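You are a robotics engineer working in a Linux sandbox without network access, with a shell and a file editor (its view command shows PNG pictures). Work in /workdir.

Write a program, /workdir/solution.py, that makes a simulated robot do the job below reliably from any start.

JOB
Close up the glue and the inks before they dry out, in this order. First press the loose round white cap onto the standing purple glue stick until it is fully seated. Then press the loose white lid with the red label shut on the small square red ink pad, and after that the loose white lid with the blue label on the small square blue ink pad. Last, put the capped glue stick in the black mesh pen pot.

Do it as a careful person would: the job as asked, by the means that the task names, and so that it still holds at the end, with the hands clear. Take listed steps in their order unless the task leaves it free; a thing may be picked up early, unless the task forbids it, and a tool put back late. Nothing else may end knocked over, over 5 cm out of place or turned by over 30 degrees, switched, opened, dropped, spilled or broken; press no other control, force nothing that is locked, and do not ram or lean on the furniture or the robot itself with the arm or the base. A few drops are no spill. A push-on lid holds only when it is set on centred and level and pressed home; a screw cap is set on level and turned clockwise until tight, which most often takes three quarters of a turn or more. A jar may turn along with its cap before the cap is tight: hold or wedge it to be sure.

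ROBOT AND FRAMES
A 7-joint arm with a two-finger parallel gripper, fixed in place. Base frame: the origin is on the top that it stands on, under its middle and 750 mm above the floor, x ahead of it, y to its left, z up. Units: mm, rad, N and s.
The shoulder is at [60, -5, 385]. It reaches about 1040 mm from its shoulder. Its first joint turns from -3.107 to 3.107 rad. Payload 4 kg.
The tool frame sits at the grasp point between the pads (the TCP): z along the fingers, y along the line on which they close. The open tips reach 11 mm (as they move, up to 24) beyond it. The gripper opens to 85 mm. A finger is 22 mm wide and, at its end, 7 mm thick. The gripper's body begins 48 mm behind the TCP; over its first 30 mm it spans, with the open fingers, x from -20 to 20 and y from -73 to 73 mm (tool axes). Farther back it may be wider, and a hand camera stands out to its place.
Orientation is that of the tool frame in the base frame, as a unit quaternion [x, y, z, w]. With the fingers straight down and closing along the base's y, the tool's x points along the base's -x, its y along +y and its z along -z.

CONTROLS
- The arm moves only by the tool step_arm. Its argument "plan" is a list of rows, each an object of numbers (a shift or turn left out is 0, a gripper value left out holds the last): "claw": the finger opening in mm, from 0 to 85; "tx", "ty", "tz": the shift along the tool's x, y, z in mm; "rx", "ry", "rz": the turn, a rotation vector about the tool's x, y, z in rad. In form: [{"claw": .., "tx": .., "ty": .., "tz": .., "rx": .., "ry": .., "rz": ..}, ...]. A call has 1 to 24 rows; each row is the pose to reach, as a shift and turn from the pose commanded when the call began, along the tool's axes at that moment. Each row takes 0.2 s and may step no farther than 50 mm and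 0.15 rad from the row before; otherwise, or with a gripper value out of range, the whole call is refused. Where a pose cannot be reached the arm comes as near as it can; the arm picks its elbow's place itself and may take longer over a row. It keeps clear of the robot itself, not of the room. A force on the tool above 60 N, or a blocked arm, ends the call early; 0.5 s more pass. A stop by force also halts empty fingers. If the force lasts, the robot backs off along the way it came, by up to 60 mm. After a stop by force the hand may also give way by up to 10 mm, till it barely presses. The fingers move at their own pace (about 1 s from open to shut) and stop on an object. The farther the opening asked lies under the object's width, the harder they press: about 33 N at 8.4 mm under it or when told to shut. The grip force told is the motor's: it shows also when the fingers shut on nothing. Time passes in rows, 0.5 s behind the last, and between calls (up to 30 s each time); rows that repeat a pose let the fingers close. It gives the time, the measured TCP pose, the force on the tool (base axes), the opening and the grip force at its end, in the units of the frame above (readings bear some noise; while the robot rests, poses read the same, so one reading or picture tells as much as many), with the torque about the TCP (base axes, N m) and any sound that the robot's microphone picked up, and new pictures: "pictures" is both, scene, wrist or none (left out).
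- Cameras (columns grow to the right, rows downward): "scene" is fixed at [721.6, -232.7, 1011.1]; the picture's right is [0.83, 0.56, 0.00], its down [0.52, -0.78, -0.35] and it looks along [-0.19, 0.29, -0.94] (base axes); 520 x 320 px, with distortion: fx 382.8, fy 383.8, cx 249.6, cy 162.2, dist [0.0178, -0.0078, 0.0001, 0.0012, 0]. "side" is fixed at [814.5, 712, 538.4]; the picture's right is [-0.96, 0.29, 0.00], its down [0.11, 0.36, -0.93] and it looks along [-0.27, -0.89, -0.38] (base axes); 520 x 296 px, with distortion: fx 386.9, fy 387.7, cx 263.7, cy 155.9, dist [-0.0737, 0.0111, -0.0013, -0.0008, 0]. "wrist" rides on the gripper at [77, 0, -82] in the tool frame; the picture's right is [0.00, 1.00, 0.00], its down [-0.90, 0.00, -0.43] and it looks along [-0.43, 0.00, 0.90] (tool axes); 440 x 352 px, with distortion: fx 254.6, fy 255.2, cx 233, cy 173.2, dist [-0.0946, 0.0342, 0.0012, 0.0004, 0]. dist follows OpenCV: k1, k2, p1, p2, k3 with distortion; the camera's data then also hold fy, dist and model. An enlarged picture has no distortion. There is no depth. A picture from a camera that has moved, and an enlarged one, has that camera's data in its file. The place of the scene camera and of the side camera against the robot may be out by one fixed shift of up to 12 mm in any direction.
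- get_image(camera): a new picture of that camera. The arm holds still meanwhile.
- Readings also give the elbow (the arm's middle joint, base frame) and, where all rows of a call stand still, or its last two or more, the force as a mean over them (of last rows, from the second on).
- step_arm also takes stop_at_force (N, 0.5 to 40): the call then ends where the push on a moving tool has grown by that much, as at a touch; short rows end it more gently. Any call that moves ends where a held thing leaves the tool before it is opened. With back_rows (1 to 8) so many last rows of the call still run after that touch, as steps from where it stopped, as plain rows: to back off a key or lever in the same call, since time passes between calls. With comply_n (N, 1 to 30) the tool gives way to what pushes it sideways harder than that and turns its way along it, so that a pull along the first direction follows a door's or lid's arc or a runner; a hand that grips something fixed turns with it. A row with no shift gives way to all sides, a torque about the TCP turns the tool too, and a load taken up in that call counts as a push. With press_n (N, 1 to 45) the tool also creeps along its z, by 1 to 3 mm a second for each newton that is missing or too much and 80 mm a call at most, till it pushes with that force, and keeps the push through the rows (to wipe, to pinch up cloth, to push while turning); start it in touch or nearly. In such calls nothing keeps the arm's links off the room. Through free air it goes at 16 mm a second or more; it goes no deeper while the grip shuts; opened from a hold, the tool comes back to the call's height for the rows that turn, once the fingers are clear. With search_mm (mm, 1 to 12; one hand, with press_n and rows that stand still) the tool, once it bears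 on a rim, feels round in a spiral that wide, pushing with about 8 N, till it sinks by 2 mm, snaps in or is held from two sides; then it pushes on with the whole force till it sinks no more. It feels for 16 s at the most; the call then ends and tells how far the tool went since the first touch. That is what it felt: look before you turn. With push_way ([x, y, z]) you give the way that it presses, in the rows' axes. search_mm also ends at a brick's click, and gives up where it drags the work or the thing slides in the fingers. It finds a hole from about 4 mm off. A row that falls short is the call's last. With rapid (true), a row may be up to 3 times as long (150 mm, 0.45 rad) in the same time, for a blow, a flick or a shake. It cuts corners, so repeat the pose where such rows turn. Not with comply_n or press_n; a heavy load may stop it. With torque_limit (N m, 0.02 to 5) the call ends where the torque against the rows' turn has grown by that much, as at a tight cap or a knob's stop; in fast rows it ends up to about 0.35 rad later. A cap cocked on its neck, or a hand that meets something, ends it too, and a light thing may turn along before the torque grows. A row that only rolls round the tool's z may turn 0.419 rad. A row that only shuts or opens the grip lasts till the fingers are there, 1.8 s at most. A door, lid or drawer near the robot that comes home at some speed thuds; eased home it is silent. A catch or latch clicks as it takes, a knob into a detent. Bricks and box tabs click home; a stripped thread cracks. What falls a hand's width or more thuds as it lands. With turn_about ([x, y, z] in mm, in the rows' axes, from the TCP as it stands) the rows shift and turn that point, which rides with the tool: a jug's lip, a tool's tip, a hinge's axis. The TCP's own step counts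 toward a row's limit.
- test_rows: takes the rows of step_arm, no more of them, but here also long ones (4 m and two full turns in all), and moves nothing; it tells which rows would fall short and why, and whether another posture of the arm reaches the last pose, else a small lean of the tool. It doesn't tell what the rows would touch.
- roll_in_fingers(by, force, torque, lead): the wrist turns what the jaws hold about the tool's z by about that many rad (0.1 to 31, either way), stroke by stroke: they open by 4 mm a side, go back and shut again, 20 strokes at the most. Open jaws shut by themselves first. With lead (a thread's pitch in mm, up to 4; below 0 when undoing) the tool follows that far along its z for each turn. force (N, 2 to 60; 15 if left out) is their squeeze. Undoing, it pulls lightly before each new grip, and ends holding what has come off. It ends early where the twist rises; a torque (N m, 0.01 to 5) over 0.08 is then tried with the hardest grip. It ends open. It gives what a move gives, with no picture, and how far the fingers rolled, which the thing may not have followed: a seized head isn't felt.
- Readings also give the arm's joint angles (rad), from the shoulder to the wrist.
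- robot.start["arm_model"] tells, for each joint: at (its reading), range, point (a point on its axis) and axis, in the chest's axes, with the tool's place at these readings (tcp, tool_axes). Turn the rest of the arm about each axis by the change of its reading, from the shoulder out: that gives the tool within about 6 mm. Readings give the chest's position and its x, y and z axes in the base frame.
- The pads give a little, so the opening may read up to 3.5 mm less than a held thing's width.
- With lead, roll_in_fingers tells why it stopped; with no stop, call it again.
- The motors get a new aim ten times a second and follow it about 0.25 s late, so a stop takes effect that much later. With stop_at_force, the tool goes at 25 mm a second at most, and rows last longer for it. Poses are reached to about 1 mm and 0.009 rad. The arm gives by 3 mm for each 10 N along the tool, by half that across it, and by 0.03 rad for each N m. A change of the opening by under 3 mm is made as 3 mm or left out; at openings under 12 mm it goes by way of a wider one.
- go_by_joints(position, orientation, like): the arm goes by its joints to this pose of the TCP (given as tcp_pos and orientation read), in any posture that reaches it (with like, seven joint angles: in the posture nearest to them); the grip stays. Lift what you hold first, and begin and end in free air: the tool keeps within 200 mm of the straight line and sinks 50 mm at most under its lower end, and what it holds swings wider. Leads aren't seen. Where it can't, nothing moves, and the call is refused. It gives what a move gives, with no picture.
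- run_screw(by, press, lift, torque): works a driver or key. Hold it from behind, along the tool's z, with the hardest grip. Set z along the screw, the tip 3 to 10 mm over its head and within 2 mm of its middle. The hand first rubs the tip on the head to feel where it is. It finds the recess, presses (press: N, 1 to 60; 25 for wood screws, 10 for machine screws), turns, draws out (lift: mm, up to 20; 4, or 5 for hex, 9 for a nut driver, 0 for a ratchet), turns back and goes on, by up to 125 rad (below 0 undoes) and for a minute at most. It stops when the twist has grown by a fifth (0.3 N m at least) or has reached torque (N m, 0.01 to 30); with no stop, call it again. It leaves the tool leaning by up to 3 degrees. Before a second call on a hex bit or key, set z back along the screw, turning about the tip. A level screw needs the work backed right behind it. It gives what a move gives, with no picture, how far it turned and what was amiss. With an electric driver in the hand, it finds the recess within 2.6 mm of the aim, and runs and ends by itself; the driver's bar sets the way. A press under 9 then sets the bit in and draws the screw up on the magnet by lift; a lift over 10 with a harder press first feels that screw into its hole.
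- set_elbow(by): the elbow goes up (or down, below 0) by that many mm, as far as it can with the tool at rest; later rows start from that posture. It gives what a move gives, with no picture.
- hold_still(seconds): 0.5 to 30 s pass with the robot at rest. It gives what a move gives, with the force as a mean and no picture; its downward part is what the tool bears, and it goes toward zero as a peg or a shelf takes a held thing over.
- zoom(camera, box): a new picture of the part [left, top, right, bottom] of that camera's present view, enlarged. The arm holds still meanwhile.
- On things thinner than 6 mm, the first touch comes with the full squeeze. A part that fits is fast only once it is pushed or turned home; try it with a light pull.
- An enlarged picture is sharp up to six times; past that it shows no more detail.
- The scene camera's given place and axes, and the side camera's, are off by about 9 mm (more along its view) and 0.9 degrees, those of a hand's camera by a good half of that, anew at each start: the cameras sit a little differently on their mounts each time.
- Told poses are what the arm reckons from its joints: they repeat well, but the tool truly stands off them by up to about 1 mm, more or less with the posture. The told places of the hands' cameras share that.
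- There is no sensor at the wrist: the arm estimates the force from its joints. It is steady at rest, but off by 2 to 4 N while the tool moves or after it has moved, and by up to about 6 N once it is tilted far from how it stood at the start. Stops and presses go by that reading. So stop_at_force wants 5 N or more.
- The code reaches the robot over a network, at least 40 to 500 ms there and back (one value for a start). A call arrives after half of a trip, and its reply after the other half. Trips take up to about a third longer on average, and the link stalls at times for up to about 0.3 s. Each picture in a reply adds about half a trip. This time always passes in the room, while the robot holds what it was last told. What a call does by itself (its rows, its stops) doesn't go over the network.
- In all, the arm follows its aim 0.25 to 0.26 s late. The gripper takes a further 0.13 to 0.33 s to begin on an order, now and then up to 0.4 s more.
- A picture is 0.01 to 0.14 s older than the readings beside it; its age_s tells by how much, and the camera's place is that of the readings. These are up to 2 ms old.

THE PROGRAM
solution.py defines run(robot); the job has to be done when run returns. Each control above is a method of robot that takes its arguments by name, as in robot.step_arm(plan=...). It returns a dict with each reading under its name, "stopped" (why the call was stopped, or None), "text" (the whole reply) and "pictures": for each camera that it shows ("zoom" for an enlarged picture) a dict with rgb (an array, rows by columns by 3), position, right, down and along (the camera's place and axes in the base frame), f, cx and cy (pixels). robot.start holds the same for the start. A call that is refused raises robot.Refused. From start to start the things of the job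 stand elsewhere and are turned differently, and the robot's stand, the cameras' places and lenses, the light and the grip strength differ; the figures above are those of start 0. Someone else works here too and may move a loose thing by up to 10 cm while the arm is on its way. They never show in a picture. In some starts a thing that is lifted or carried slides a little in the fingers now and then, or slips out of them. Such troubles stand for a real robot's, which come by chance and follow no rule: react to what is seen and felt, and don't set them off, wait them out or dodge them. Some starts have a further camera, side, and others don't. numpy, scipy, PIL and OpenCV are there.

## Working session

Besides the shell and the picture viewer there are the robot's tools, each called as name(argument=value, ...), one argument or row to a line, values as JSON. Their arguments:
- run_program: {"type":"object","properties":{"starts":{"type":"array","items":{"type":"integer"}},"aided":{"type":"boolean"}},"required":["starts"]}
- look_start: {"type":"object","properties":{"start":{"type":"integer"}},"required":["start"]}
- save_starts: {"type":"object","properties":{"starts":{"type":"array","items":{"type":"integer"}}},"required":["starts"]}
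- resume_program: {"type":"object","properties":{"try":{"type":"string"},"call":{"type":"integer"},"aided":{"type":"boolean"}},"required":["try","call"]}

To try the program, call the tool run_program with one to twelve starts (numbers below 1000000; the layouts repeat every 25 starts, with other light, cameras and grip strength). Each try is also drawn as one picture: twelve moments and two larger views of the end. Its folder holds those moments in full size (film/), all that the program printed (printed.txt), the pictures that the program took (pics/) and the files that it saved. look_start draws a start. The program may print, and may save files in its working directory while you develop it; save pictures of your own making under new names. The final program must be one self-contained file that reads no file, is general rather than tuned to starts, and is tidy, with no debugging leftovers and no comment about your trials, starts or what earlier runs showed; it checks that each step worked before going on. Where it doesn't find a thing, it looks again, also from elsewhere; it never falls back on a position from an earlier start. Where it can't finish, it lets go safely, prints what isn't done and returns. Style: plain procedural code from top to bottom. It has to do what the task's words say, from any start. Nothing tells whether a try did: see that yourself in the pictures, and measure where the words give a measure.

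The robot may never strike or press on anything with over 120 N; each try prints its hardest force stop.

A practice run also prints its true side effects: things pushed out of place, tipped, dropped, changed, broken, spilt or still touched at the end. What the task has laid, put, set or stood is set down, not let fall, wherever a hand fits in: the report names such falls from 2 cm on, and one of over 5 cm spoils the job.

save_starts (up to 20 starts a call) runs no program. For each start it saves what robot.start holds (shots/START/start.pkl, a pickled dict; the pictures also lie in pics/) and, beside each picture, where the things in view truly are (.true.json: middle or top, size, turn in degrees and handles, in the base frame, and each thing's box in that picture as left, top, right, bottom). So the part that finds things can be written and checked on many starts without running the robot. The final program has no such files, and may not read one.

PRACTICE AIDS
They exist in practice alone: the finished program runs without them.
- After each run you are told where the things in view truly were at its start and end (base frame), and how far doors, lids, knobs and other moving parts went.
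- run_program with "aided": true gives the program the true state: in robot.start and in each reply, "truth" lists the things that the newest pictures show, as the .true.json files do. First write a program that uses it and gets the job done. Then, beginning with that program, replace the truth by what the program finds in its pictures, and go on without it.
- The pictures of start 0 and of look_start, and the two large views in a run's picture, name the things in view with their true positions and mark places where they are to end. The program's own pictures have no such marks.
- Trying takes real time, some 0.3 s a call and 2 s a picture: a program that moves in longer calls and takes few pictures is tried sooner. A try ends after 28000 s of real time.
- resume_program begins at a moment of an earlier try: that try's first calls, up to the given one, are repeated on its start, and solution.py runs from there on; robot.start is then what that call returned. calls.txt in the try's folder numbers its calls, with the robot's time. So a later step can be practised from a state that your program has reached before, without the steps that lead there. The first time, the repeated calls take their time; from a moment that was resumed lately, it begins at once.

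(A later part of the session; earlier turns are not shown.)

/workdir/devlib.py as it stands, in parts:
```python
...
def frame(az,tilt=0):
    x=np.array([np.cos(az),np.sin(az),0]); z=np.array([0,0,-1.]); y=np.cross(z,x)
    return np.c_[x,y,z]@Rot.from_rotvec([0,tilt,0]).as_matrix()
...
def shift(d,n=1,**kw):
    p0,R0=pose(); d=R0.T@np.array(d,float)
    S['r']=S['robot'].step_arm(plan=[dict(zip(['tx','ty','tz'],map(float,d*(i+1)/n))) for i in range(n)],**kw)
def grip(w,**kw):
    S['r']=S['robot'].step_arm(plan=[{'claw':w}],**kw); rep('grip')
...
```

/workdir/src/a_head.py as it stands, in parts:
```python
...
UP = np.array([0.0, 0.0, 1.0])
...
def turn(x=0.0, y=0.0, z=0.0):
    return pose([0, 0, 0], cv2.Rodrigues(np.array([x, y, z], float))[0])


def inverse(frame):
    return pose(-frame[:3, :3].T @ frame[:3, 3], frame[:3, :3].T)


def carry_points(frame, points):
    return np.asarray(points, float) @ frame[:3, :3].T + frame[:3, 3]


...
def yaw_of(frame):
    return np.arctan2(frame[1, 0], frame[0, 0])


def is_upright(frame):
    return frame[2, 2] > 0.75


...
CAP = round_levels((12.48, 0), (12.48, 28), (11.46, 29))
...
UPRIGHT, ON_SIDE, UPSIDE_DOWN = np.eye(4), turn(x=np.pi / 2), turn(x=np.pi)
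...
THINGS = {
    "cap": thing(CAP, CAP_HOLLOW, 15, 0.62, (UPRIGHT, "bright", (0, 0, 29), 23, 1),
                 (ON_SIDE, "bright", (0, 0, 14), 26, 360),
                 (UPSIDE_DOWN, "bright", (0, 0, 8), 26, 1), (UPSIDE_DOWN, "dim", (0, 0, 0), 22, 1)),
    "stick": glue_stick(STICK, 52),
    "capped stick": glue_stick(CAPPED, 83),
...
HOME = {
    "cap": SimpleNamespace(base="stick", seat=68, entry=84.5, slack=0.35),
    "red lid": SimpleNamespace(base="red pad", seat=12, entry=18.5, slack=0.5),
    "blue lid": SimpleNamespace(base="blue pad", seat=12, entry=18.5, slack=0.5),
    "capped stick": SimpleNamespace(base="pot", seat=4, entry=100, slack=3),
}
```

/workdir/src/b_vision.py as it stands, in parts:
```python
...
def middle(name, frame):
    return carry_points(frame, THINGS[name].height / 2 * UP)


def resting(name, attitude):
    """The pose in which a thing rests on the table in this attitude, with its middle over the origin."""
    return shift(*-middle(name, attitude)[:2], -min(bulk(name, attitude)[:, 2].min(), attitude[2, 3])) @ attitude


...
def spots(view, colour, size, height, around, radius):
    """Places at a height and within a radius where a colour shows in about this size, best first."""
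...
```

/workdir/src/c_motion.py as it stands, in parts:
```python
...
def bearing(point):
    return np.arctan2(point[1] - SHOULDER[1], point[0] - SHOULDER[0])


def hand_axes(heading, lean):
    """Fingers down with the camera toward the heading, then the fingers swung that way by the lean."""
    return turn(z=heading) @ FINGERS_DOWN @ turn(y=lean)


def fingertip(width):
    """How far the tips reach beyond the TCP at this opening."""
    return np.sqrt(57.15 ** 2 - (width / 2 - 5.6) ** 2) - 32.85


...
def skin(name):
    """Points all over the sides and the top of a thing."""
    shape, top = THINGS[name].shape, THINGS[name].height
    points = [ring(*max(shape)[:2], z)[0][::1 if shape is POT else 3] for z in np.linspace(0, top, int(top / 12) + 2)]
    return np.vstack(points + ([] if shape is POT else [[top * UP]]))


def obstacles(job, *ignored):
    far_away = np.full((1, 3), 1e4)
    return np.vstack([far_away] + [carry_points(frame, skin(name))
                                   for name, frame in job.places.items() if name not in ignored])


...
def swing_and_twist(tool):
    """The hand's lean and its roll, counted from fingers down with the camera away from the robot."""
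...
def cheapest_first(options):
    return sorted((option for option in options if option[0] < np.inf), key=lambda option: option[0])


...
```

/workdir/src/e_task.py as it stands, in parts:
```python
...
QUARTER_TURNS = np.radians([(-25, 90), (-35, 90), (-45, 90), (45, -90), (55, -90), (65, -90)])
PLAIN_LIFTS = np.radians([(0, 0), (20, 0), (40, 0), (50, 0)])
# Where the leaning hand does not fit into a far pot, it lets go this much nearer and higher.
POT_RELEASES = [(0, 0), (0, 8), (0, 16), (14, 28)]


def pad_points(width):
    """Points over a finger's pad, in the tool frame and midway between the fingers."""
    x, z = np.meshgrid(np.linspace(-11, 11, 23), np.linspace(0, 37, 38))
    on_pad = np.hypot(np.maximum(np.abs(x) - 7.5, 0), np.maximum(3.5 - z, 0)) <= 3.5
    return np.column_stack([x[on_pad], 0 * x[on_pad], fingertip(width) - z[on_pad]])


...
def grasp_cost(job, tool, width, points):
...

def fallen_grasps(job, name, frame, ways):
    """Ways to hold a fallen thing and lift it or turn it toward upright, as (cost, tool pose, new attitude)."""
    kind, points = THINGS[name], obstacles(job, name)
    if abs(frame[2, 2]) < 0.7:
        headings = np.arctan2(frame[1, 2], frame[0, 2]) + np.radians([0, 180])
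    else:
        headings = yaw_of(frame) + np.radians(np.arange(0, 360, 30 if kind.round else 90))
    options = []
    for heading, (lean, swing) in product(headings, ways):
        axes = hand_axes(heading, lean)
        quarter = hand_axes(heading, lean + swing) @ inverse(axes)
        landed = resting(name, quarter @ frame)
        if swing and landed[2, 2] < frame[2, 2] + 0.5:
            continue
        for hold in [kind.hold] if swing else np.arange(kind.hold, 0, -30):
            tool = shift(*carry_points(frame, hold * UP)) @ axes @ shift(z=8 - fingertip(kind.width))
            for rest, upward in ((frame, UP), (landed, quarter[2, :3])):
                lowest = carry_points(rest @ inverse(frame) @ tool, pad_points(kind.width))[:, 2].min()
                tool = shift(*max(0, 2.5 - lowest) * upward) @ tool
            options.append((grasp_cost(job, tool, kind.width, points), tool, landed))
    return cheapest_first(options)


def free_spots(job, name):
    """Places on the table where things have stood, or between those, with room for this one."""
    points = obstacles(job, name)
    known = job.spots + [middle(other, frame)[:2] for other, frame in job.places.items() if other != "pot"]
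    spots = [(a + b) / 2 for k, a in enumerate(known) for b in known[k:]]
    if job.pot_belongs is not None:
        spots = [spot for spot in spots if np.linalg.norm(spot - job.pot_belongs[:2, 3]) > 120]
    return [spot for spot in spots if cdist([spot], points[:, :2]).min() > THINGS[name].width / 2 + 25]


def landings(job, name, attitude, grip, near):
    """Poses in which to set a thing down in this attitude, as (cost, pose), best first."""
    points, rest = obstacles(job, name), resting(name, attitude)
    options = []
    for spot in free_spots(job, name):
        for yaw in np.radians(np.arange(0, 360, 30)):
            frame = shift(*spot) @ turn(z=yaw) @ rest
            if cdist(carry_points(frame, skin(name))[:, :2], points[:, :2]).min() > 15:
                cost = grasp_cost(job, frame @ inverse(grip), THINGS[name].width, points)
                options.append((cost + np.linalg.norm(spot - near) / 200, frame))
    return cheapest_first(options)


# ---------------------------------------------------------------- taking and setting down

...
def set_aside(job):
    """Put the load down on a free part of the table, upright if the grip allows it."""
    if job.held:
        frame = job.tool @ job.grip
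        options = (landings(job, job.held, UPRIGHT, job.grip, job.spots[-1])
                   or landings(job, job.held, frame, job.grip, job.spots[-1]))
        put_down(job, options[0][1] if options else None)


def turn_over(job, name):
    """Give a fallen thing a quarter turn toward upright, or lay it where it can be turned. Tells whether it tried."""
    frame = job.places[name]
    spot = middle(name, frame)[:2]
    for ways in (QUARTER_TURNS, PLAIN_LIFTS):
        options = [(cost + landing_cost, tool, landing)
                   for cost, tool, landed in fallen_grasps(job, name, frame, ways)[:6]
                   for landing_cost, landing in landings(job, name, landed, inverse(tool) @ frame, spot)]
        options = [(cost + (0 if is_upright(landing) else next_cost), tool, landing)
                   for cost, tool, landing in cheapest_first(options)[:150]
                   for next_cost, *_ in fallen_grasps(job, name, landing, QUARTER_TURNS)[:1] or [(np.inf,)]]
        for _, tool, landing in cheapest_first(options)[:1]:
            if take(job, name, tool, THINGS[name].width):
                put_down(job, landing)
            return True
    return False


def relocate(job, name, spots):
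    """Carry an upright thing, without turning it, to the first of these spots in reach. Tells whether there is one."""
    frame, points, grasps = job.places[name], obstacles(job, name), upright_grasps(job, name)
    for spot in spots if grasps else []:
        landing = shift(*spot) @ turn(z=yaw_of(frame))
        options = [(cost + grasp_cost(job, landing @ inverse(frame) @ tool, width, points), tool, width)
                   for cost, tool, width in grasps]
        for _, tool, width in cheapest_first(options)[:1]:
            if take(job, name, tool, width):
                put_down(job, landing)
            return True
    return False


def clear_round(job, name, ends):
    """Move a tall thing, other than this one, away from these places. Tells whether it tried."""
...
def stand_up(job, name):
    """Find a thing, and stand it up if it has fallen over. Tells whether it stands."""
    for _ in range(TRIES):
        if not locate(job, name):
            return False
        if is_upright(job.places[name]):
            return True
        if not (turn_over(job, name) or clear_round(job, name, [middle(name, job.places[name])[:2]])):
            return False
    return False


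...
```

View /workdir/m.png

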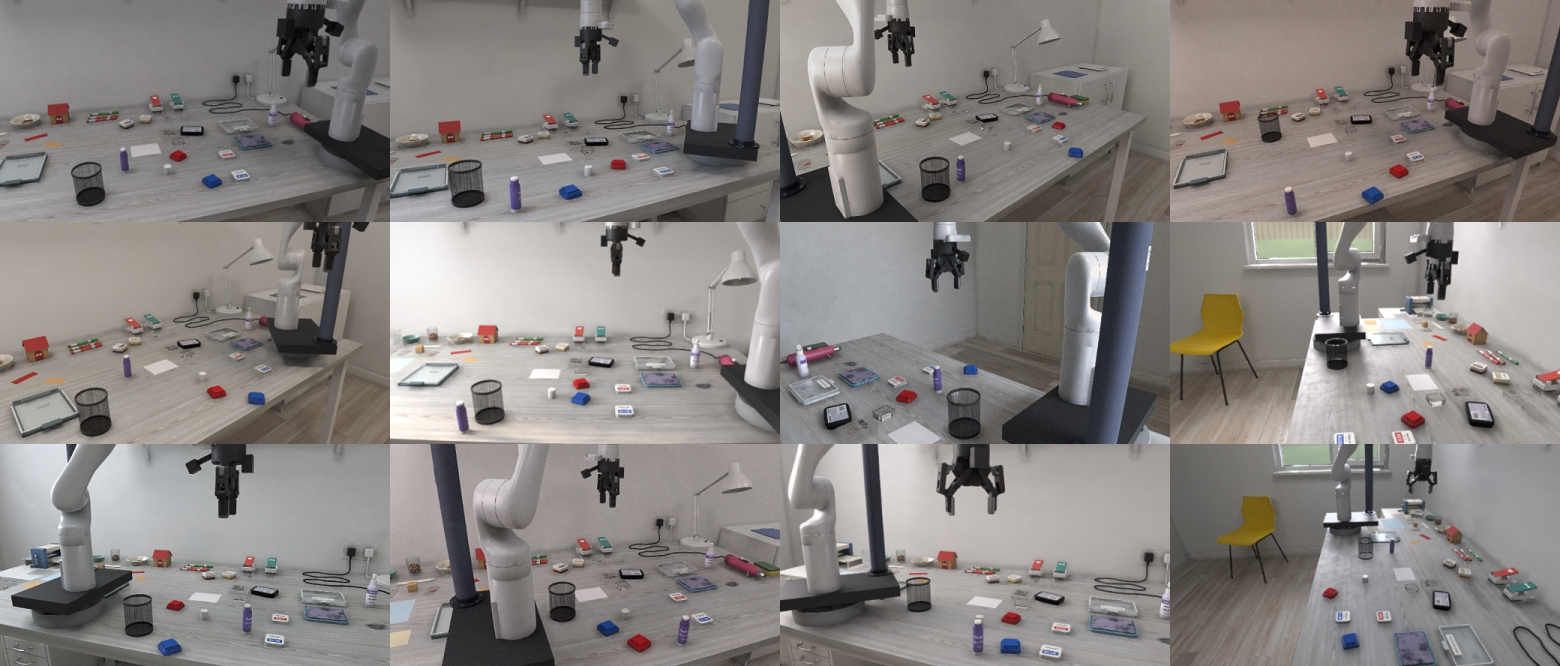

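```bash
cd /workdir && cat > q7.py <<'E'
import re,glob,collections,numpy as np
good={"cap":.62,"stick":.44,"red lid":.54,"blue lid":.54,"red pad":.38,"blue pad":.38,"pot":.37}
real=collections.defaultdict(list); ghost=collections.defaultdict(list); gaps=[]
for f in sorted(glob.glob("runs/0[2-4]*/out.txt")):
    t=open(f).read()
    if not t.startswith("calib") or "-> search True" not in t: continue
    t=t[:t.index("-> search True")]
    true={}
    for m in re.finditer(r"visit (\D+?)\n((?:\s+(?:#|step|go_by|-> go).*\n)*)\s*-> visit True",t):
        fits=[(float(s),np.array(p.split()[:2],float)) for s,p in re.findall(r"(?:fit \D+ W |\| )(\S+) (?:c\S+ )?\[(.*?)\]",m[2])]
        true[m[1]]=max(fits,key=lambda e:e[0])[1]
    if len(true)<7: continue
    for n in true: gaps.append((round(min(np.linalg.norm(true[n]-true[o]) for o in true if o!=n)),n,f[5:-8]))
    best=collections.defaultdict(float)
    for n,s,p in re.findall(r"fit (\D+) F (\S+) c\S+ \[(.*?)\]",t):
        p=np.array(p.split()[:2],float); r=float(s)/good[n]
        if np.linalg.norm(p-true[n])<70: best[n]=max(best[n],r)
        elif r>0.75: ghost[n].append((round(r,2),round(min(np.linalg.norm(p-q) for q in true.values()))))
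    for n in best: real[n].append(round(best[n],2))
    k=t.count("visit False")
    if k: print(f[5:-8],"vain visits",k,re.findall(r"visit (\D+?)\n(?:\s+(?:#|step|go_by|-> go).*\n)*\s*-> visit False",t))
for n in good:
    print(n,len(real[n]),"real",np.percentile(real[n],[0,5,25,50]).round(2),"ghost",len(ghost[n]),sorted(ghost[n])[::-1][:8])
print(sorted(gaps)[::-1][:12])
E
python3 q7.py; grep -B6 -E "^ *-> visit True" runs/053_start45/out.txt | grep -E "cap" | awk '{ if ($0 ~ /fit cap W/ && $5>0.6) print; else if ($0 ~ /rec cap/ && $5>0.6) print }' | cut -c1-110
```

```text
      #107 fit cap W 0.78 c1.00 [818.6 577.4  12.5] up-0.00 yaw45
      #109 rec cap | 0.61 [847.2 566.1  12.5] up0.00 yaw-133 | 0.41 [839.2 557.1  12.4] up0.00 yaw45
      #192 fit cap W 0.67 c1.00 [264.4 234.6  30.5] up0.30 yaw-44
      #195 fit cap W 0.63 c1.00 [265.6 235.6  34.3] up0.28 yaw-44
      #196 fit cap W 0.73 c1.00 [276.1 245.9  33.6] up0.17 yaw-44
      #197 fit cap W 0.74 c1.00 [276.1 245.8  33.5] up0.17 yaw-45
    #268 fit cap W 0.75 c1.00 [278.3 248.8  33. ] up0.32 yaw-50
    #269 fit cap W 0.78 c1.00 [277.9 248.2  31.2] up0.32 yaw-48
      #427 fit cap W 0.67 c1.00 [522.4   5.1  12.3] up0.00 yaw27
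    #454 fit cap W 0.64 c1.00 [521.3   7.6  12.4] up0.00 yaw27
    #455 fit cap W 0.65 c1.00 [521.4   7.6  12.3] up0.00 yaw26
    #475 fit cap W 0.69 c1.00 [521.    7.5  12.2] up0.00 yaw26
    #476 fit cap W 0.69 c1.00 [521.    7.5  12.2] up0.00 yaw26
      #1343 fit cap W 0.63 c1.00 [248.1 217.5  41.2] up-0.35 yaw123
      #1348 fit cap W 0.67 c1.00 [256.8 226.5  37.8] up-0.21 yaw128
      #1645 fit cap W 0.72 c1.00 [246.4 216.   41.9] up-0.33 yaw129
      #1646 fit cap W 0.73 c1.00 [246.3 215.9  41.5] up-0.33 yaw129
    #1675 fit cap W 0.67 c0.96 [248.4 218.8  42.9] up-0.41 yaw129
    #1676 fit cap W 0.63 c0.99 [248.2 218.6  42.2] up-0.41 yaw126
      #1954 fit cap W 0.64 c1.00 [538.2  31.8  12.8] up0.00 yaw31
      #1956 rec cap | 0.62 [534.8  30.4  12.5] up0.00 yaw30 | 0.50 [548.6  14.   29.1] up-1.00 yaw-0Traceback (most recent call last):
  File "/workdir/q7.py", line 17, in <module>
    if np.linalg.norm(p-true[n])<70: best[n]=max(best[n],r)
                        ~~~~^^^
KeyError: 'cap'
```

```bash
cd /workdir && sed -i 's/true\[m\[1\]\]=max/true[m[1].strip()]=max/; s/    if len(true)<7: continue/    if set(true)!=set(good): continue/' q7.py && python3 q7.py
```

```text
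031_start58 vain visits 1 ['True\n  visit cap']
032_start58 vain visits 1 ['True\n  visit cap']
cap 33 real [1.13 1.15 1.21 1.31] ghost 19 [(1.24, 36), (1.16, 47), (1.0, 43), (0.98, 236), (0.94, 72), (0.9, 232), (0.9, 9), (0.89, 43)]
stick 33 real [1.23 1.34 1.52 1.68] ghost 0 []
red lid 33 real [1.06 1.06 1.3  1.46] ghost 0 []
blue lid 34 real [0.89 0.96 1.3  1.44] ghost 0 []
red pad 34 real [1.39 1.41 1.63 1.84] ghost 5 [(0.87, 641), (0.84, 570), (0.84, 509), (0.82, 477), (0.76, 529)]
blue pad 34 real [1.5  1.5  1.66 1.82] ghost 0 []
pot 34 real [0.51 1.04 1.33 1.54] ghost 0 []
[(372, 'pot', '029_start53'), (371, 'pot', '020_start28'), (331, 'pot', '031_start63'), (331, 'pot', '029_start63'), (330, 'pot', '027_start38'), (330, 'pot', '026_start38'), (274, 'pot', '028_start54'), (273, 'pot', '021_start29'), (262, 'stick', '028_start54'), (261, 'stick', '021_start29'), (244, 'pot', '031_start60'), (244, 'pot', '029_start60')]
```

```bash
cd /workdir && cat > q8.py <<'E'
import re,glob,numpy as np
for f in sorted(glob.glob("runs/0[1-5]*/out.txt")):
    t=open(f).read().splitlines(); out=[]
    for i,l in enumerate(t):
        m=re.match(r"\s*visit (cap|red lid|blue lid|capped stick)$",l)
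        if not m: continue
        j=i+1
        while j<len(t) and "-> visit" not in t[j]: j+=1
        if j==len(t) or "True" not in t[j]: continue
        body="\n".join(t[i+1:j]); k=body.find("fit "+m[1]+" W")
        fits=[(float(s),p.split(),float(u)) for s,p,u in re.findall(r"(?:fit "+m[1]+r" W |\| )(\S+) (?:c\S+ )?\[(.*?)\] up(\S+)",body[k:])]
        if not fits: continue
        s,p,u=max(fits)
        nxt=next((x for x in t[j:] if "-> take" in x or "-> press" in x),"")
        if u<0.99 or float(p[2])>3: out.append(f"{m[1][:6]}:{s:.2f}/u{u:.1f}/z{float(p[2]):.0f}/{'T' if 'True' in nxt else 'F'}")
    if out: print(f[5:-8],*out[:14])
E
python3 q8.py
```

```text
020_start28 cap:0.91/u-1.0/z29/T cap:0.94/u0.0/z14/T cap:0.82/u-0.0/z13/F cap:0.85/u-0.0/z13/F cap:0.85/u0.0/z13/F cap:0.85/u-0.0/z13/F cap:0.85/u-0.0/z13/F
020_start6 cap:0.76/u0.0/z13/F
021_start29 cap:0.91/u-0.0/z13/T cap:0.94/u-0.0/z13/T cap:0.97/u-0.0/z13/T red li:0.58/u-1.0/z13/T
021_start6 cap:0.86/u0.0/z13/T cap:0.95/u-0.0/z13/F cap:0.93/u0.0/z13/F cap:0.95/u0.0/z13/F cap:0.94/u0.0/z13/F cap:0.94/u-0.0/z13/F cap:0.93/u-0.0/z13/F
022_start6 cap:0.77/u0.0/z12/F
023_start32 blue l:0.58/u1.0/z15/F blue l:0.58/u1.0/z15/T capped:0.82/u0.0/z12/T capped:0.79/u-0.0/z13/T
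024_start30 cap:0.78/u0.8/z82/T red li:0.81/u0.9/z12/T blue l:0.80/u0.9/z12/T capped:0.45/u-0.0/z13/F capped:0.91/u0.0/z13/T
024_start34 cap:0.88/u0.8/z81/T red li:0.80/u0.9/z12/T blue l:0.86/u0.9/z11/T capped:0.53/u-0.0/z13/T
025_start35 red li:0.59/u-1.0/z13/T red li:0.57/u0.0/z27/F red li:0.57/u0.0/z27/T blue l:0.90/u1.0/z17/T capped:0.85/u-0.0/z13/T capped:0.75/u-0.0/z13/T
025_start37 red li:0.64/u-1.0/z13/T red li:0.62/u0.0/z26/T blue l:0.86/u1.0/z15/T
026_start26 cap:0.99/u-0.0/z13/T cap:0.92/u-0.0/z13/T
034_start81 red li:0.69/u-1.0/z13/T red li:0.59/u0.0/z26/F red li:0.61/u0.0/z26/T blue l:0.82/u1.0/z16/T capped:0.84/u-0.0/z13/T capped:0.87/u-0.0/z13/T
034_start86 red li:0.66/u-1.0/z13/T red li:0.84/u0.0/z26/T blue l:0.55/u-1.0/z12/F blue l:0.58/u-1.0/z12/F blue l:0.56/u-1.0/z12/F blue l:0.59/u-1.0/z11/F
034_start87 cap:0.68/u0.0/z12/F cap:0.67/u-0.0/z12/F cap:0.72/u0.0/z12/F cap:0.71/u-0.0/z12/F cap:0.71/u-0.0/z12/F cap:0.70/u-0.0/z12/F cap:0.72/u-0.0/z12/F cap:0.72/u-0.0/z12/F cap:0.72/u-0.0/z12/F cap:0.70/u-0.0/z12/F cap:0.71/u-0.0/z12/F cap:0.74/u-0.0/z12/F
035_start56 red li:0.79/u-1.0/z14/T red li:0.65/u-0.0/z25/T blue l:0.87/u1.0/z16/T capped:0.71/u0.0/z13/F
035_start77 cap:0.94/u0.0/z13/T cap:0.94/u0.0/z12/T cap:0.93/u1.0/z70/T red li:0.80/u0.9/z10/T red li:0.83/u0.9/z10/T red li:0.82/u0.9/z10/T red li:0.86/u0.9/z10/T red li:0.83/u0.9/z10/T red li:0.85/u0.9/z10/T red li:0.86/u0.9/z10/T red li:0.84/u0.9/z10/T red li:0.83/u0.9/z10/T red li:0.84/u0.9/z10/T red li:0.84/u0.9/z10/T
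035_start83 red li:0.70/u-1.0/z13/T
035_start87 cap:0.73/u0.3/z28/F cap:0.82/u0.3/z31/F cap:0.81/u0.3/z31/F cap:0.78/u0.3/z31/F cap:0.67/u0.0/z12/F cap:0.66/u0.0/z12/F cap:0.66/u-0.0/z12/F cap:0.72/u-0.0/z12/F cap:0.74/u-0.0/z12/F cap:0.65/u-0.1/z36/F cap:0.66/u-0.2/z50/F cap:0.66/u-0.2/z53/F
036_start56 blue l:0.82/u0.9/z14/T capped:0.70/u0.0/z13/T capped:0.86/u0.0/z13/T
036_start77 cap:0.94/u0.8/z81/T red li:0.77/u0.9/z10/T red li:0.84/u0.9/z10/T blue l:0.55/u-1.0/z12/F blue l:0.56/u-1.0/z12/F blue l:0.56/u-1.0/z12/F blue l:0.57/u-1.0/z11/F blue l:0.58/u-1.0/z12/F
036_start83 cap:0.94/u-0.0/z13/T cap:0.87/u-0.0/z13/T red li:0.71/u-1.0/z13/T red li:0.57/u0.0/z26/T blue l:0.86/u1.0/z16/T capped:0.88/u0.0/z12/T capped:0.84/u0.0/z13/T capped:0.77/u-0.0/z13/T
036_start86 blue l:0.84/u1.0/z15/T capped:0.83/u-0.0/z12/T capped:0.83/u-0.0/z12/T
036_start87 cap:0.85/u0.9/z81/T red li:0.86/u0.9/z11/T blue l:0.81/u0.9/z12/T capped:0.97/u0.0/z13/T capped:0.93/u0.0/z13/T
051_start45 cap:0.96/u-1.0/z29/T cap:0.93/u0.0/z14/T
052_start45 cap:0.93/u0.0/z13/F
053_start45 cap:0.78/u-0.0/z12/F cap:0.76/u0.3/z30/F cap:0.79/u0.3/z32/F cap:0.78/u0.3/z32/F cap:0.67/u0.0/z12/F cap:0.66/u0.0/z12/F cap:0.69/u0.0/z12/F cap:0.67/u-0.2/z38/F cap:0.73/u-0.1/z39/F cap:0.67/u-0.4/z43/F cap:0.64/u0.0/z13/F
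```

```bash
cd /workdir && nproc && cat mc.py | head -50; python3 - <<'E'
import re,glob
seen={}
for f in sorted(glob.glob('runs/0*/out.txt')):
    k=int(f.split('start')[1].split('/')[0])%25
    seen.setdefault(k,f)
print(sorted(seen))
E
```

```text
2
from rep import *
exec(open("src/e_task.py").read())
from multiprocessing import Pool
import time
def lean(t): return np.degrees(np.arccos(-t[2, 2]))
def one(seed):
    rng = np.random.default_rng(seed)
    x0, sgn = [(330, -1), (430, -1), (670, 1), (620, 1), (870, 1)][rng.integers(5)]
    pl = {"cap": (x0 - 230 * sgn, 100 * sgn), "red lid": (x0, 150 * sgn), "blue lid": (x0 - 10 * sgn, 10 * sgn)}
    W = {"cap": 13, "red lid": 33, "blue lid": 33, "stick": 13, "red pad": 33, "blue pad": 33, "pot": 42}
    for n in ("pot", "stick", "red pad", "blue pad"):
        while True:
            p = np.array([rng.uniform(200, 1040), rng.uniform(-90, 230) * sgn]); r = np.hypot(p[0] - 60, p[1])
            if 220 < r < (975 if n == "pot" else 945) and all(np.linalg.norm(p - q) > W[n] + W[m] + 25 for m, q in pl.items()): break
        pl[n] = p
    j = SimpleNamespace(places={k: shift(*v) @ turn(z=rng.uniform(0, 6.3) if "pad" in k else np.pi * (sgn < 0)) for k, v in pl.items()}, failed=[], tumbled=set(), spots=[], held=None, width=85)
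    out = []
    for n in ("cap", "red lid", "blue lid", "capped stick"):
        t0 = time.time(); p = plan_grasp(j, n); base = HOME[n].base
        info = f"{seed} {n} " + " ".join(f"{k}{np.round(v[:2,3])}" for k, v in j.places.items())
        if p is None:
            good = []
            for h, w in [(k * np.pi / 4, 64 if k % 2 else 50) for k in range(2)]:
                for l in np.radians(np.arange(-25, 76, 5)):
                    g = inverse(grasp_pose((0, 0), h, l, w, 2, 10.5))
                    for o in seat_options(j, n, g, w)[:1]: good.append(f"w{w} l{np.degrees(l):.0f} c{o[0]:.0f}")
            b = j.places[base]
            out.append(("noplan", n, seed, "r %.0f yawoff %.0f" % (np.hypot(b[0, 3] - 60, b[1, 3]), (np.degrees(yaw_of(b) - bearing(b[:3, 3])) + 45) % 90 - 45), good))
        j.places[n] = shift(z=HOME[n].seat) @ j.places[base]
        if base != "pot":
            top = carry_points(j.places[n], THINGS[n].height * UP); points = obstacles(j, n, base)
            tools = [grasp_pose(top, bearing(top) + heading, l, 0, top[2], top[2] + 0.6) for heading in np.radians(np.arange(-90, 91, 15)) for l in LEANS]
            if not cheapest_first((strain(tool, 0, points) + 0.3 * strain(shift(z=30) @ tool, 0, points), tool) for tool in tools): out.append(("nopress", n, 0, info))
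        if n == "cap": j.places["capped stick"] = j.places.pop("stick"); del j.places["cap"]
    return out
if __name__ == "__main__":
    with Pool(2) as p: R = p.map(one, eval(sys.argv[1]))
    print(sum(map(bool, R)), "of", len(R))
    for r in sum(R, []): print(*r)
[0, 1, 2, 3, 4, 5, 6, 7, 8, 9, 10, 11, 12, 13, 14, 20]
```

```bash
cd /workdir && cp -r src src_v6 && cat > mc3.py <<'E'
import os; os.environ["OMP_NUM_THREADS"]=os.environ["OPENBLAS_NUM_THREADS"]="1"
from rep import *
exec(open("src/e_task.py").read())
from multiprocessing import Pool
import time
LOGS = []
def take(job, name, tool, width):
    job.grip = inverse(tool) @ job.places[name]; job.held = name
    if name != "pot": job.spots.append(middle(name, job.places[name])[:2])
    LOGS.append(f"take {name} l{np.degrees(np.arccos(-tool[2,2])):.0f} roll{np.degrees(np.arcsin(tool[2,1])):.0f} w{width:.0f}"); del job.places[name]; return True
def put_down(job, frame): job.places[job.held] = frame; LOGS.append(f"-> {frame[:2,3].round()} u{frame[2,2]:.0f}"); job.held = None
def locate(job, name): return not any(o == name for o, _ in job.not_there)
def one(seed):
    rng = np.random.default_rng(seed); LOGS.clear(); t0 = time.time()
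    x0, sgn = [(330, -1), (430, -1), (670, 1), (620, 1), (870, 1)][rng.integers(5)]
    pl = {"cap": (x0 - 230 * sgn, 100 * sgn), "red lid": (x0, 150 * sgn), "blue lid": (x0 - 10 * sgn, 10 * sgn)}
    W = {"cap": 13, "red lid": 33, "blue lid": 33, "stick": 13, "red pad": 33, "blue pad": 33, "pot": 42}
    for n in ("pot", "stick", "red pad", "blue pad"):
        while True:
            p = np.array([rng.uniform(200, 1040), rng.uniform(-90, 230) * sgn]); r = np.hypot(p[0] - 60, p[1])
            if 220 < r < (960 if n == "pot" else 830 if n == "stick" else 925) and all(np.linalg.norm(p - q) > W[n] + W[m] + 25 for m, q in pl.items()): break
        pl[n] = p
    j = SimpleNamespace(places={k: shift(*v) @ turn(z=rng.uniform(0, 6.3) if "pad" in k else np.pi * (sgn < 0)) for k, v in pl.items()}, failed=[], not_there=[], tumbled=set(), spots=[], held=None, width=85, pot_belongs=None)
    victim = ["cap", "cap", "red lid", "capped stick"][seed % 4]
    for n in ("cap", "red lid", "blue lid", "capped stick"):
        base = HOME[n].base
        j.spots.append(j.places[n][:2, 3])
        if n == victim: break
        j.places[n] = shift(z=HOME[n].seat) @ j.places[base]
        if n == "cap": j.places["capped stick"] = j.places.pop("stick"); del j.places["cap"]
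    a, b = j.places[n][:2, 3], j.places[base][:2, 3]
    while True:
        att = UPSIDE_DOWN if "lid" in n or (n == "cap" and rng.random() < 0.25) else ON_SIDE
        p = a + (b - a) * min(1, rng.uniform(0, 1.4)) + rng.normal(0, 100 if n == "cap" else 60, 2)
        f = shift(*p) @ turn(z=rng.uniform(0, 6.3)) @ resting(n, att)
        if -130 < p[1] * sgn < 300 and p[0] > 170 and cdist(carry_points(f, skin(n))[:, :2], obstacles(j, n)[:, :2]).min() > 2 and all(np.linalg.norm(p - q[:2, 3]) > 45 for m, q in j.places.items() if m != n): break
    j.places[n] = f; j.tumbled.add(n)
    gap = cdist(carry_points(f, skin(n))[:, :2], obstacles(j, n)[:, :2]).min()
    off = abs((np.degrees(np.arctan2(f[1, 2], f[0, 2]) - bearing(p)) + 90) % 180 - 90)
    ok = stand_up(j, n)
    return ok, f"{seed} {'ok' if ok else 'FAIL'} {time.time()-t0:.0f}s {n} u{f[2,2]:.0f} r{np.hypot(p[0]-60,p[1]):.0f} off{off:.0f} gap{gap:.0f} | " + " ".join(LOGS)
if __name__ == "__main__":
    n = 0
    with Pool(2) as p:
        for ok, r in p.imap(one, eval(sys.argv[1])):
            n += ok
            if not ok or len(sys.argv) > 2: print(r, flush=True)
    print(n, "ok")
E
timeout 570 python3 mc3.py "range(160)"
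```

```text
8 FAIL 0s cap u0 r232 off63 gap175 | 
11 FAIL 0s capped stick u0 r842 off79 gap29 | take pot l40 roll0 w5 -> [665.  64.] u1
41 FAIL 1s cap u0 r632 off84 gap10 | take stick l0 roll0 w25 -> [442.  87.] u1
42 FAIL 1s red lid u-1 r828 off70 gap3 | take capped stick l5 roll0 w25 -> [673. -20.] u1 take capped stick l0 roll0 w25 -> [ 560. -100.] u1
56 FAIL 68s cap u0 r534 off3 gap86 | take cap l0 roll0 w25 -> [ 592. -137.] u0 take cap l0 roll0 w25 -> [ 592. -137.] u0 take cap l0 roll0 w25 -> [ 592. -137.] u0 take cap l0 roll0 w25 -> [ 592. -137.] u0 take cap l0 roll0 w25 -> [ 592. -137.] u0 take cap l0 roll0 w25 -> [ 592. -137.] u0 take cap l0 roll0 w25 -> [ 592. -137.] u0 take cap l0 roll0 w25 -> [ 592. -137.] u0 take cap l0 roll0 w25 -> [ 592. -137.] u0 take cap l0 roll0 w25 -> [ 592. -137.] u0 take cap l0 roll0 w25 -> [ 592. -137.] u0 take cap l0 roll0 w25 -> [ 592. -137.] u0
67 FAIL 1s capped stick u0 r151 off28 gap25 | take pot l5 roll0 w5 -> [420. 101.] u1
69 FAIL 0s cap u0 r920 off77 gap47 | take stick l10 roll0 w25 -> [771. -10.] u1
76 FAIL 1s cap u0 r384 off36 gap16 | take stick l0 roll0 w25 -> [665.  80.] u1
105 FAIL 65s cap u0 r623 off32 gap19 | take cap l0 roll0 w25 -> [ 584. -160.] u0 take cap l0 roll0 w25 -> [ 584. -160.] u0 take cap l0 roll0 w25 -> [ 584. -160.] u0 take cap l0 roll0 w25 -> [ 584. -160.] u0 take cap l0 roll0 w25 -> [ 584. -160.] u0 take cap l0 roll0 w25 -> [ 584. -160.] u0 take cap l0 roll0 w25 -> [ 584. -160.] u0 take cap l0 roll0 w25 -> [ 584. -160.] u0 take cap l0 roll0 w25 -> [ 584. -160.] u0 take cap l0 roll0 w25 -> [ 584. -160.] u0 take cap l0 roll0 w25 -> [ 584. -160.] u0 take cap l0 roll0 w25 -> [ 584. -160.] u0
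124 FAIL 1s cap u0 r741 off80 gap43 | take stick l0 roll0 w25 -> [594.  34.] u1
128 FAIL 1s cap u0 r735 off88 gap76 | take stick l0 roll0 w25 -> [550.  91.] u1
149 ok
```

```bash
cd /workdir && python3 - <<'E'
p='src/e_task.py'
s=open(p).read()
old=s[s.index("def fallen_grasps"):s.index("def free_spots")]
new='''def fallen_grasps(job, name, frame, ways):
    """Ways to hold a fallen thing and lift it or turn it toward upright, as (cost, tool pose, new attitude)."""
    kind, points, lying = THINGS[name], obstacles(job, name), abs(frame[2, 2]) < 0.7
    if lying:
        headings = np.arctan2(frame[1, 2], frame[0, 2]) + np.radians([0, 180])
    else:
        headings = yaw_of(frame) + np.radians(np.arange(0, 360, 30 if kind.round else 90))
    options = []
    for heading, (lean, swing), roll in product(headings, ways, ROLLS if lying and kind.round else [0]):
        axes = turn(z=heading) @ turn(x=roll) @ hand_axes(0, lean)
        quarter = hand_axes(heading, lean + swing) @ inverse(hand_axes(heading, lean))
        landed = resting(name, quarter @ frame)
        if swing and (roll or landed[2, 2] < frame[2, 2] + 0.5):
            continue
        for hold in [kind.hold] if swing else np.arange(kind.hold, 0, -30):
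            tool = shift(*carry_points(frame, hold * UP)) @ axes @ shift(z=8 - 12 * abs(roll) - fingertip(kind.width))
            for rest, upward in ((frame, UP), (landed, quarter[2, :3])):
                lowest = carry_points(rest @ inverse(frame) @ tool, pad_points(kind.width))[:, 2].min()
                tool = shift(*max(0, 2.5 - lowest) * upward) @ tool
            options.append((grasp_cost(job, tool, kind.width, points) + 10 * abs(roll), tool, landed))
    return cheapest_first(options)


'''
s=s.replace(old,new)
s=s.replace('''PLAIN_LIFTS = np.radians([(0, 0), (20, 0), (40, 0), (50, 0)])
''','''PLAIN_LIFTS = np.radians([(0, 0), (20, 0), (40, 0), (50, 0)])
# Round a lying barrel the hand may also roll this far, for more reach and with a shallower grip.
ROLLS = np.radians([0, -10, 10, -20, 20])
''')
open(p,'w').write(s)
E
cat > q9.py <<'E'
import sys
src=open("mc3.py").read().replace("    ok = stand_up(j, n)","    return j, n").replace('if __name__ == "__main__":','if 0:')
exec(src)
for seed in (56,105):
    j,n=one(seed)
    print({k:v[:2,3].round() for k,v in j.places.items()}, np.round(free_spots(j,n)).tolist())
    turn_over(j,n); print(LOGS)
    f=j.places[n]
    for c,t,l in fallen_grasps(j,n,f,QUARTER_TURNS): print(round(c,1),np.degrees(swing_and_twist(t)[0]).round(),round(np.degrees(swing_and_twist(t)[1])),len(landings(j,n,l,inverse(t)@f,f[:2,3])))
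E
python3 q9.py; timeout 400 python3 mc3.py "[8,11,41,42,67,69,76,124,128]" v | cut -c1-260
```

```text
{'cap': array([ 592., -137.]), 'red lid': array([ 430., -150.]), 'blue lid': array([440., -10.]), 'pot': array([ 214., -224.]), 'stick': array([809., -84.]), 'red pad': array([419.,  80.]), 'blue pad': array([ 699., -191.])} [[660.0, -100.0], [619.0, -117.0], [545.0, -125.0], [550.0, -55.0], [734.0, -92.0], [540.0, -10.0], [577.0, -134.0], [504.0, -142.0], [509.0, -72.0], [693.0, -109.0], [435.0, -80.0], [619.0, -117.0], [564.0, -170.0], [624.0, -47.0], [569.0, -100.0], [614.0, -2.0], [754.0, -137.0], [559.0, -55.0]]
['take cap l0 roll0 w25', '-> [ 592. -137.] u0']
4.2 [ 2. 45. -0.] -3 0
{'cap': array([691., -77.]), 'red lid': array([ 430., -150.]), 'blue lid': array([440., -10.]), 'pot': array([816.,  26.]), 'stick': array([632., -56.]), 'red pad': array([ 861., -145.]), 'blue pad': array([ 709., -167.])} [[660.0, -100.0], [545.0, -125.0], [550.0, -55.0], [760.0, -123.0], [555.0, -109.0], [560.0, -39.0], [770.0, -107.0], [435.0, -80.0], [531.0, -103.0], [569.0, -158.0], [536.0, -33.0], [574.0, -88.0], [746.0, -101.0], [670.0, -111.0], [785.0, -156.0]]
['take cap l0 roll0 w25', '-> [ 584. -160.] u0']
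4.2 [ 7. 44. -0.] -9 0
8 ok 4s cap u0 r232 off63 gap175 | take cap l10 roll10 w25 -> [308. 111.] u0 take cap l35 roll0 w25 -> [390. 100.] u1
11 ok 10s capped stick u0 r842 off79 gap29 | take capped stick l28 roll20 w25 -> [858.  22.] u0 take capped stick l45 roll0 w25 -> [485. -66.] u1
41 FAIL 1s cap u0 r632 off84 gap10 | take stick l0 roll0 w25 -> [442.  87.] u1
42 FAIL 1s red lid u-1 r828 off70 gap3 | take capped stick l5 roll0 w25 -> [673. -20.] u1 take capped stick l0 roll0 w25 -> [ 560. -100.] u1
67 ok 12s capped stick u0 r151 off28 gap25 | take capped stick l28 roll20 w25 -> [417.  32.] u0 take capped stick l25 roll0 w25 -> [500.  55.] u1
69 FAIL 0s cap u0 r920 off77 gap47 | take stick l10 roll0 w25 -> [771. -10.] u1
76 ok 6s cap u0 r384 off36 gap16 | take cap l20 roll20 w25 -> [426.  99.] u0 take cap l35 roll0 w25 -> [440. 100.] u1
124 ok 5s cap u0 r741 off80 gap43 | take cap l10 roll-10 w25 -> [546. 185.] u0 take cap l25 roll0 w25 -> [560. 190.] u1
128 ok 5s cap u0 r735 off88 gap76 | take cap l10 roll-10 w25 -> [536.  89.] u0 take cap l35 roll0 w25 -> [550.  91.] u1
6 ok
```

```bash
cd /workdir && python3 - <<'E'
p='src/e_task.py'
s=open(p).read()
old=s[s.index("def fallen_grasps"):s.index("def free_spots")]
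new='''def fallen_pinches(name, frame):
    """How the fingers may stand round a fallen thing, as (heading, roll, opening)."""
    kind, axis = THINGS[name], np.arctan2(frame[1, 2], frame[0, 2])
    if abs(frame[2, 2]) > 0.7:
        return [(yaw_of(frame) + way, 0, kind.width) for way in np.radians(np.arange(0, 360, 30 if kind.round else 90))]
    by_sides = [(axis + way, roll, kind.width) for way in (0, np.pi) for roll in (ROLLS if kind.round else [0])]
    by_ends = [(axis + way, 0, kind.height) for way in (-np.pi / 2, np.pi / 2) if kind.shape is CAP]
    return by_sides + by_ends


def fallen_grasps(job, name, frame, ways):
    """Ways to hold a fallen thing and lift it or turn it toward upright, as (cost, tool pose, opening, attitude)."""
    kind, points = THINGS[name], obstacles(job, name)
    options = []
    for (heading, roll, width), (lean, swing) in product(fallen_pinches(name, frame), ways):
        axes = turn(z=heading) @ turn(x=roll) @ hand_axes(0, lean)
        quarter = hand_axes(heading, lean + swing) @ inverse(hand_axes(heading, lean))
        landed = resting(name, quarter @ frame)
        if swing and (roll or landed[2, 2] < frame[2, 2] + 0.5):
            continue
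        for hold in [kind.hold] if swing else np.arange(kind.hold, 0, -30):
            tool = shift(*carry_points(frame, hold * UP)) @ axes @ shift(z=8 - 12 * abs(roll) - fingertip(width))
            for rest, upward in ((frame, UP), (landed, quarter[2, :3])):
                lowest = carry_points(rest @ inverse(frame) @ tool, pad_points(width))[:, 2].min()
                tool = shift(*max(0, 2.5 - lowest) * upward) @ tool
            options.append((grasp_cost(job, tool, width, points) + 10 * abs(roll), tool, width, landed))
    return cheapest_first(options)


'''
s=s.replace(old,new)
old=s[s.index("def landings"):s.index("# ---------------------------------------------------------------- taking")]
new='''def landings(job, name, attitude, grip, width, near):
    """Poses in which to set a thing down in this attitude, as (cost, pose), best first."""
    points, rest = obstacles(job, name), resting(name, attitude)
    options = []
    for spot in free_spots(job, name):
        for yaw in np.radians(np.arange(0, 360, 30)):
            frame = shift(*spot) @ turn(z=yaw) @ rest
            if cdist(carry_points(frame, skin(name))[:, :2], points[:, :2]).min() > 15:
                cost = grasp_cost(job, frame @ inverse(grip), width, points)
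                options.append((cost + np.linalg.norm(spot - near) / 200, frame))
    return cheapest_first(options)


def fallen_moves(job, name, frame, ways):
    """Ways to take a fallen thing and set it down again, as (cost, tool pose, opening, new pose), best first."""
    spot = middle(name, frame)[:2]
    return cheapest_first((cost + extra, tool, width, landing)
                          for cost, tool, width, landed in fallen_grasps(job, name, frame, ways)[:6]
                          for extra, landing in landings(job, name, landed, inverse(tool) @ frame, width, spot))


'''
s=s.replace(old,new)
s=s.replace('''        options = (landings(job, job.held, UPRIGHT, job.grip, job.spots[-1])
                   or landings(job, job.held, frame, job.grip, job.spots[-1]))''','''        options = (landings(job, job.held, UPRIGHT, job.grip, job.width, job.spots[-1])
                   or landings(job, job.held, frame, job.grip, job.width, job.spots[-1]))''')
old=s[s.index("def turn_over"):s.index("def relocate")]
new='''def turn_over(job, name):
    """Give a fallen thing a quarter turn toward upright, or lay it where it can be turned. Tells whether it tried."""
    def cost_to_go(frame):
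        return 0 if is_upright(frame) else (fallen_grasps(job, name, frame, QUARTER_TURNS) or [[np.inf]])[0][0]

    def leads_on(option):
        return is_upright(option[-1]) or fallen_moves(job, name, option[-1], QUARTER_TURNS)

    for ways in (QUARTER_TURNS, PLAIN_LIFTS):
        moves = fallen_moves(job, name, job.places[name], ways)[:150]
        options = cheapest_first((cost + cost_to_go(landing), *grasp, landing) for cost, *grasp, landing in moves)
        if options:
            _, tool, width, landing = next(filter(leads_on, options), options[0])
            if take(job, name, tool, width):
                put_down(job, landing)
            return True
    return False


'''
s=s.replace(old,new)
s=s.replace('''        if not (turn_over(job, name) or clear_round(job, name, [middle(name, job.places[name])[:2]])):
            return False
''','''        if not (turn_over(job, name) or clear_round(job, name, [middle(name, job.places[name])[:2]])):
            job.not_there.append((name, job.places[name]))
''')
open(p,'w').write(s)
E
grep -n "landings(\|fallen_grasps(" src/*.py; (timeout 3000 python3 mc3.py "range(400)" > mc3.out 2>&1 &) ; sleep 420; cut -c1-260 mc3.out
```

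```text
src/e_task.py:108:def fallen_grasps(job, name, frame, ways):
src/e_task.py:137:def landings(job, name, attitude, grip, width, near):
src/e_task.py:154:                          for cost, tool, width, landed in fallen_grasps(job, name, frame, ways)[:6]
src/e_task.py:155:                          for extra, landing in landings(job, name, landed, inverse(tool) @ frame, width, spot))
src/e_task.py:227:        options = (landings(job, job.held, UPRIGHT, job.grip, job.width, job.spots[-1])
src/e_task.py:228:                   or landings(job, job.held, frame, job.grip, job.width, job.spots[-1]))
src/e_task.py:235:        return 0 if is_upright(frame) else (fallen_grasps(job, name, frame, QUARTER_TURNS) or [[np.inf]])[0][0]
42 FAIL 1s red lid u-1 r828 off70 gap3 | take capped stick l5 roll0 w25 -> [673. -20.] u1 take capped stick l0 roll0 w25 -> [ 560. -100.] u1
178 FAIL 0s red lid u-1 r913 off51 gap42 | take pot l15 roll0 w5 -> [687. 118.] u1
203 FAIL 0s capped stick u0 r1001 off2 gap41 | take pot l30 roll0 w5 -> [ 810. -138.] u1
```

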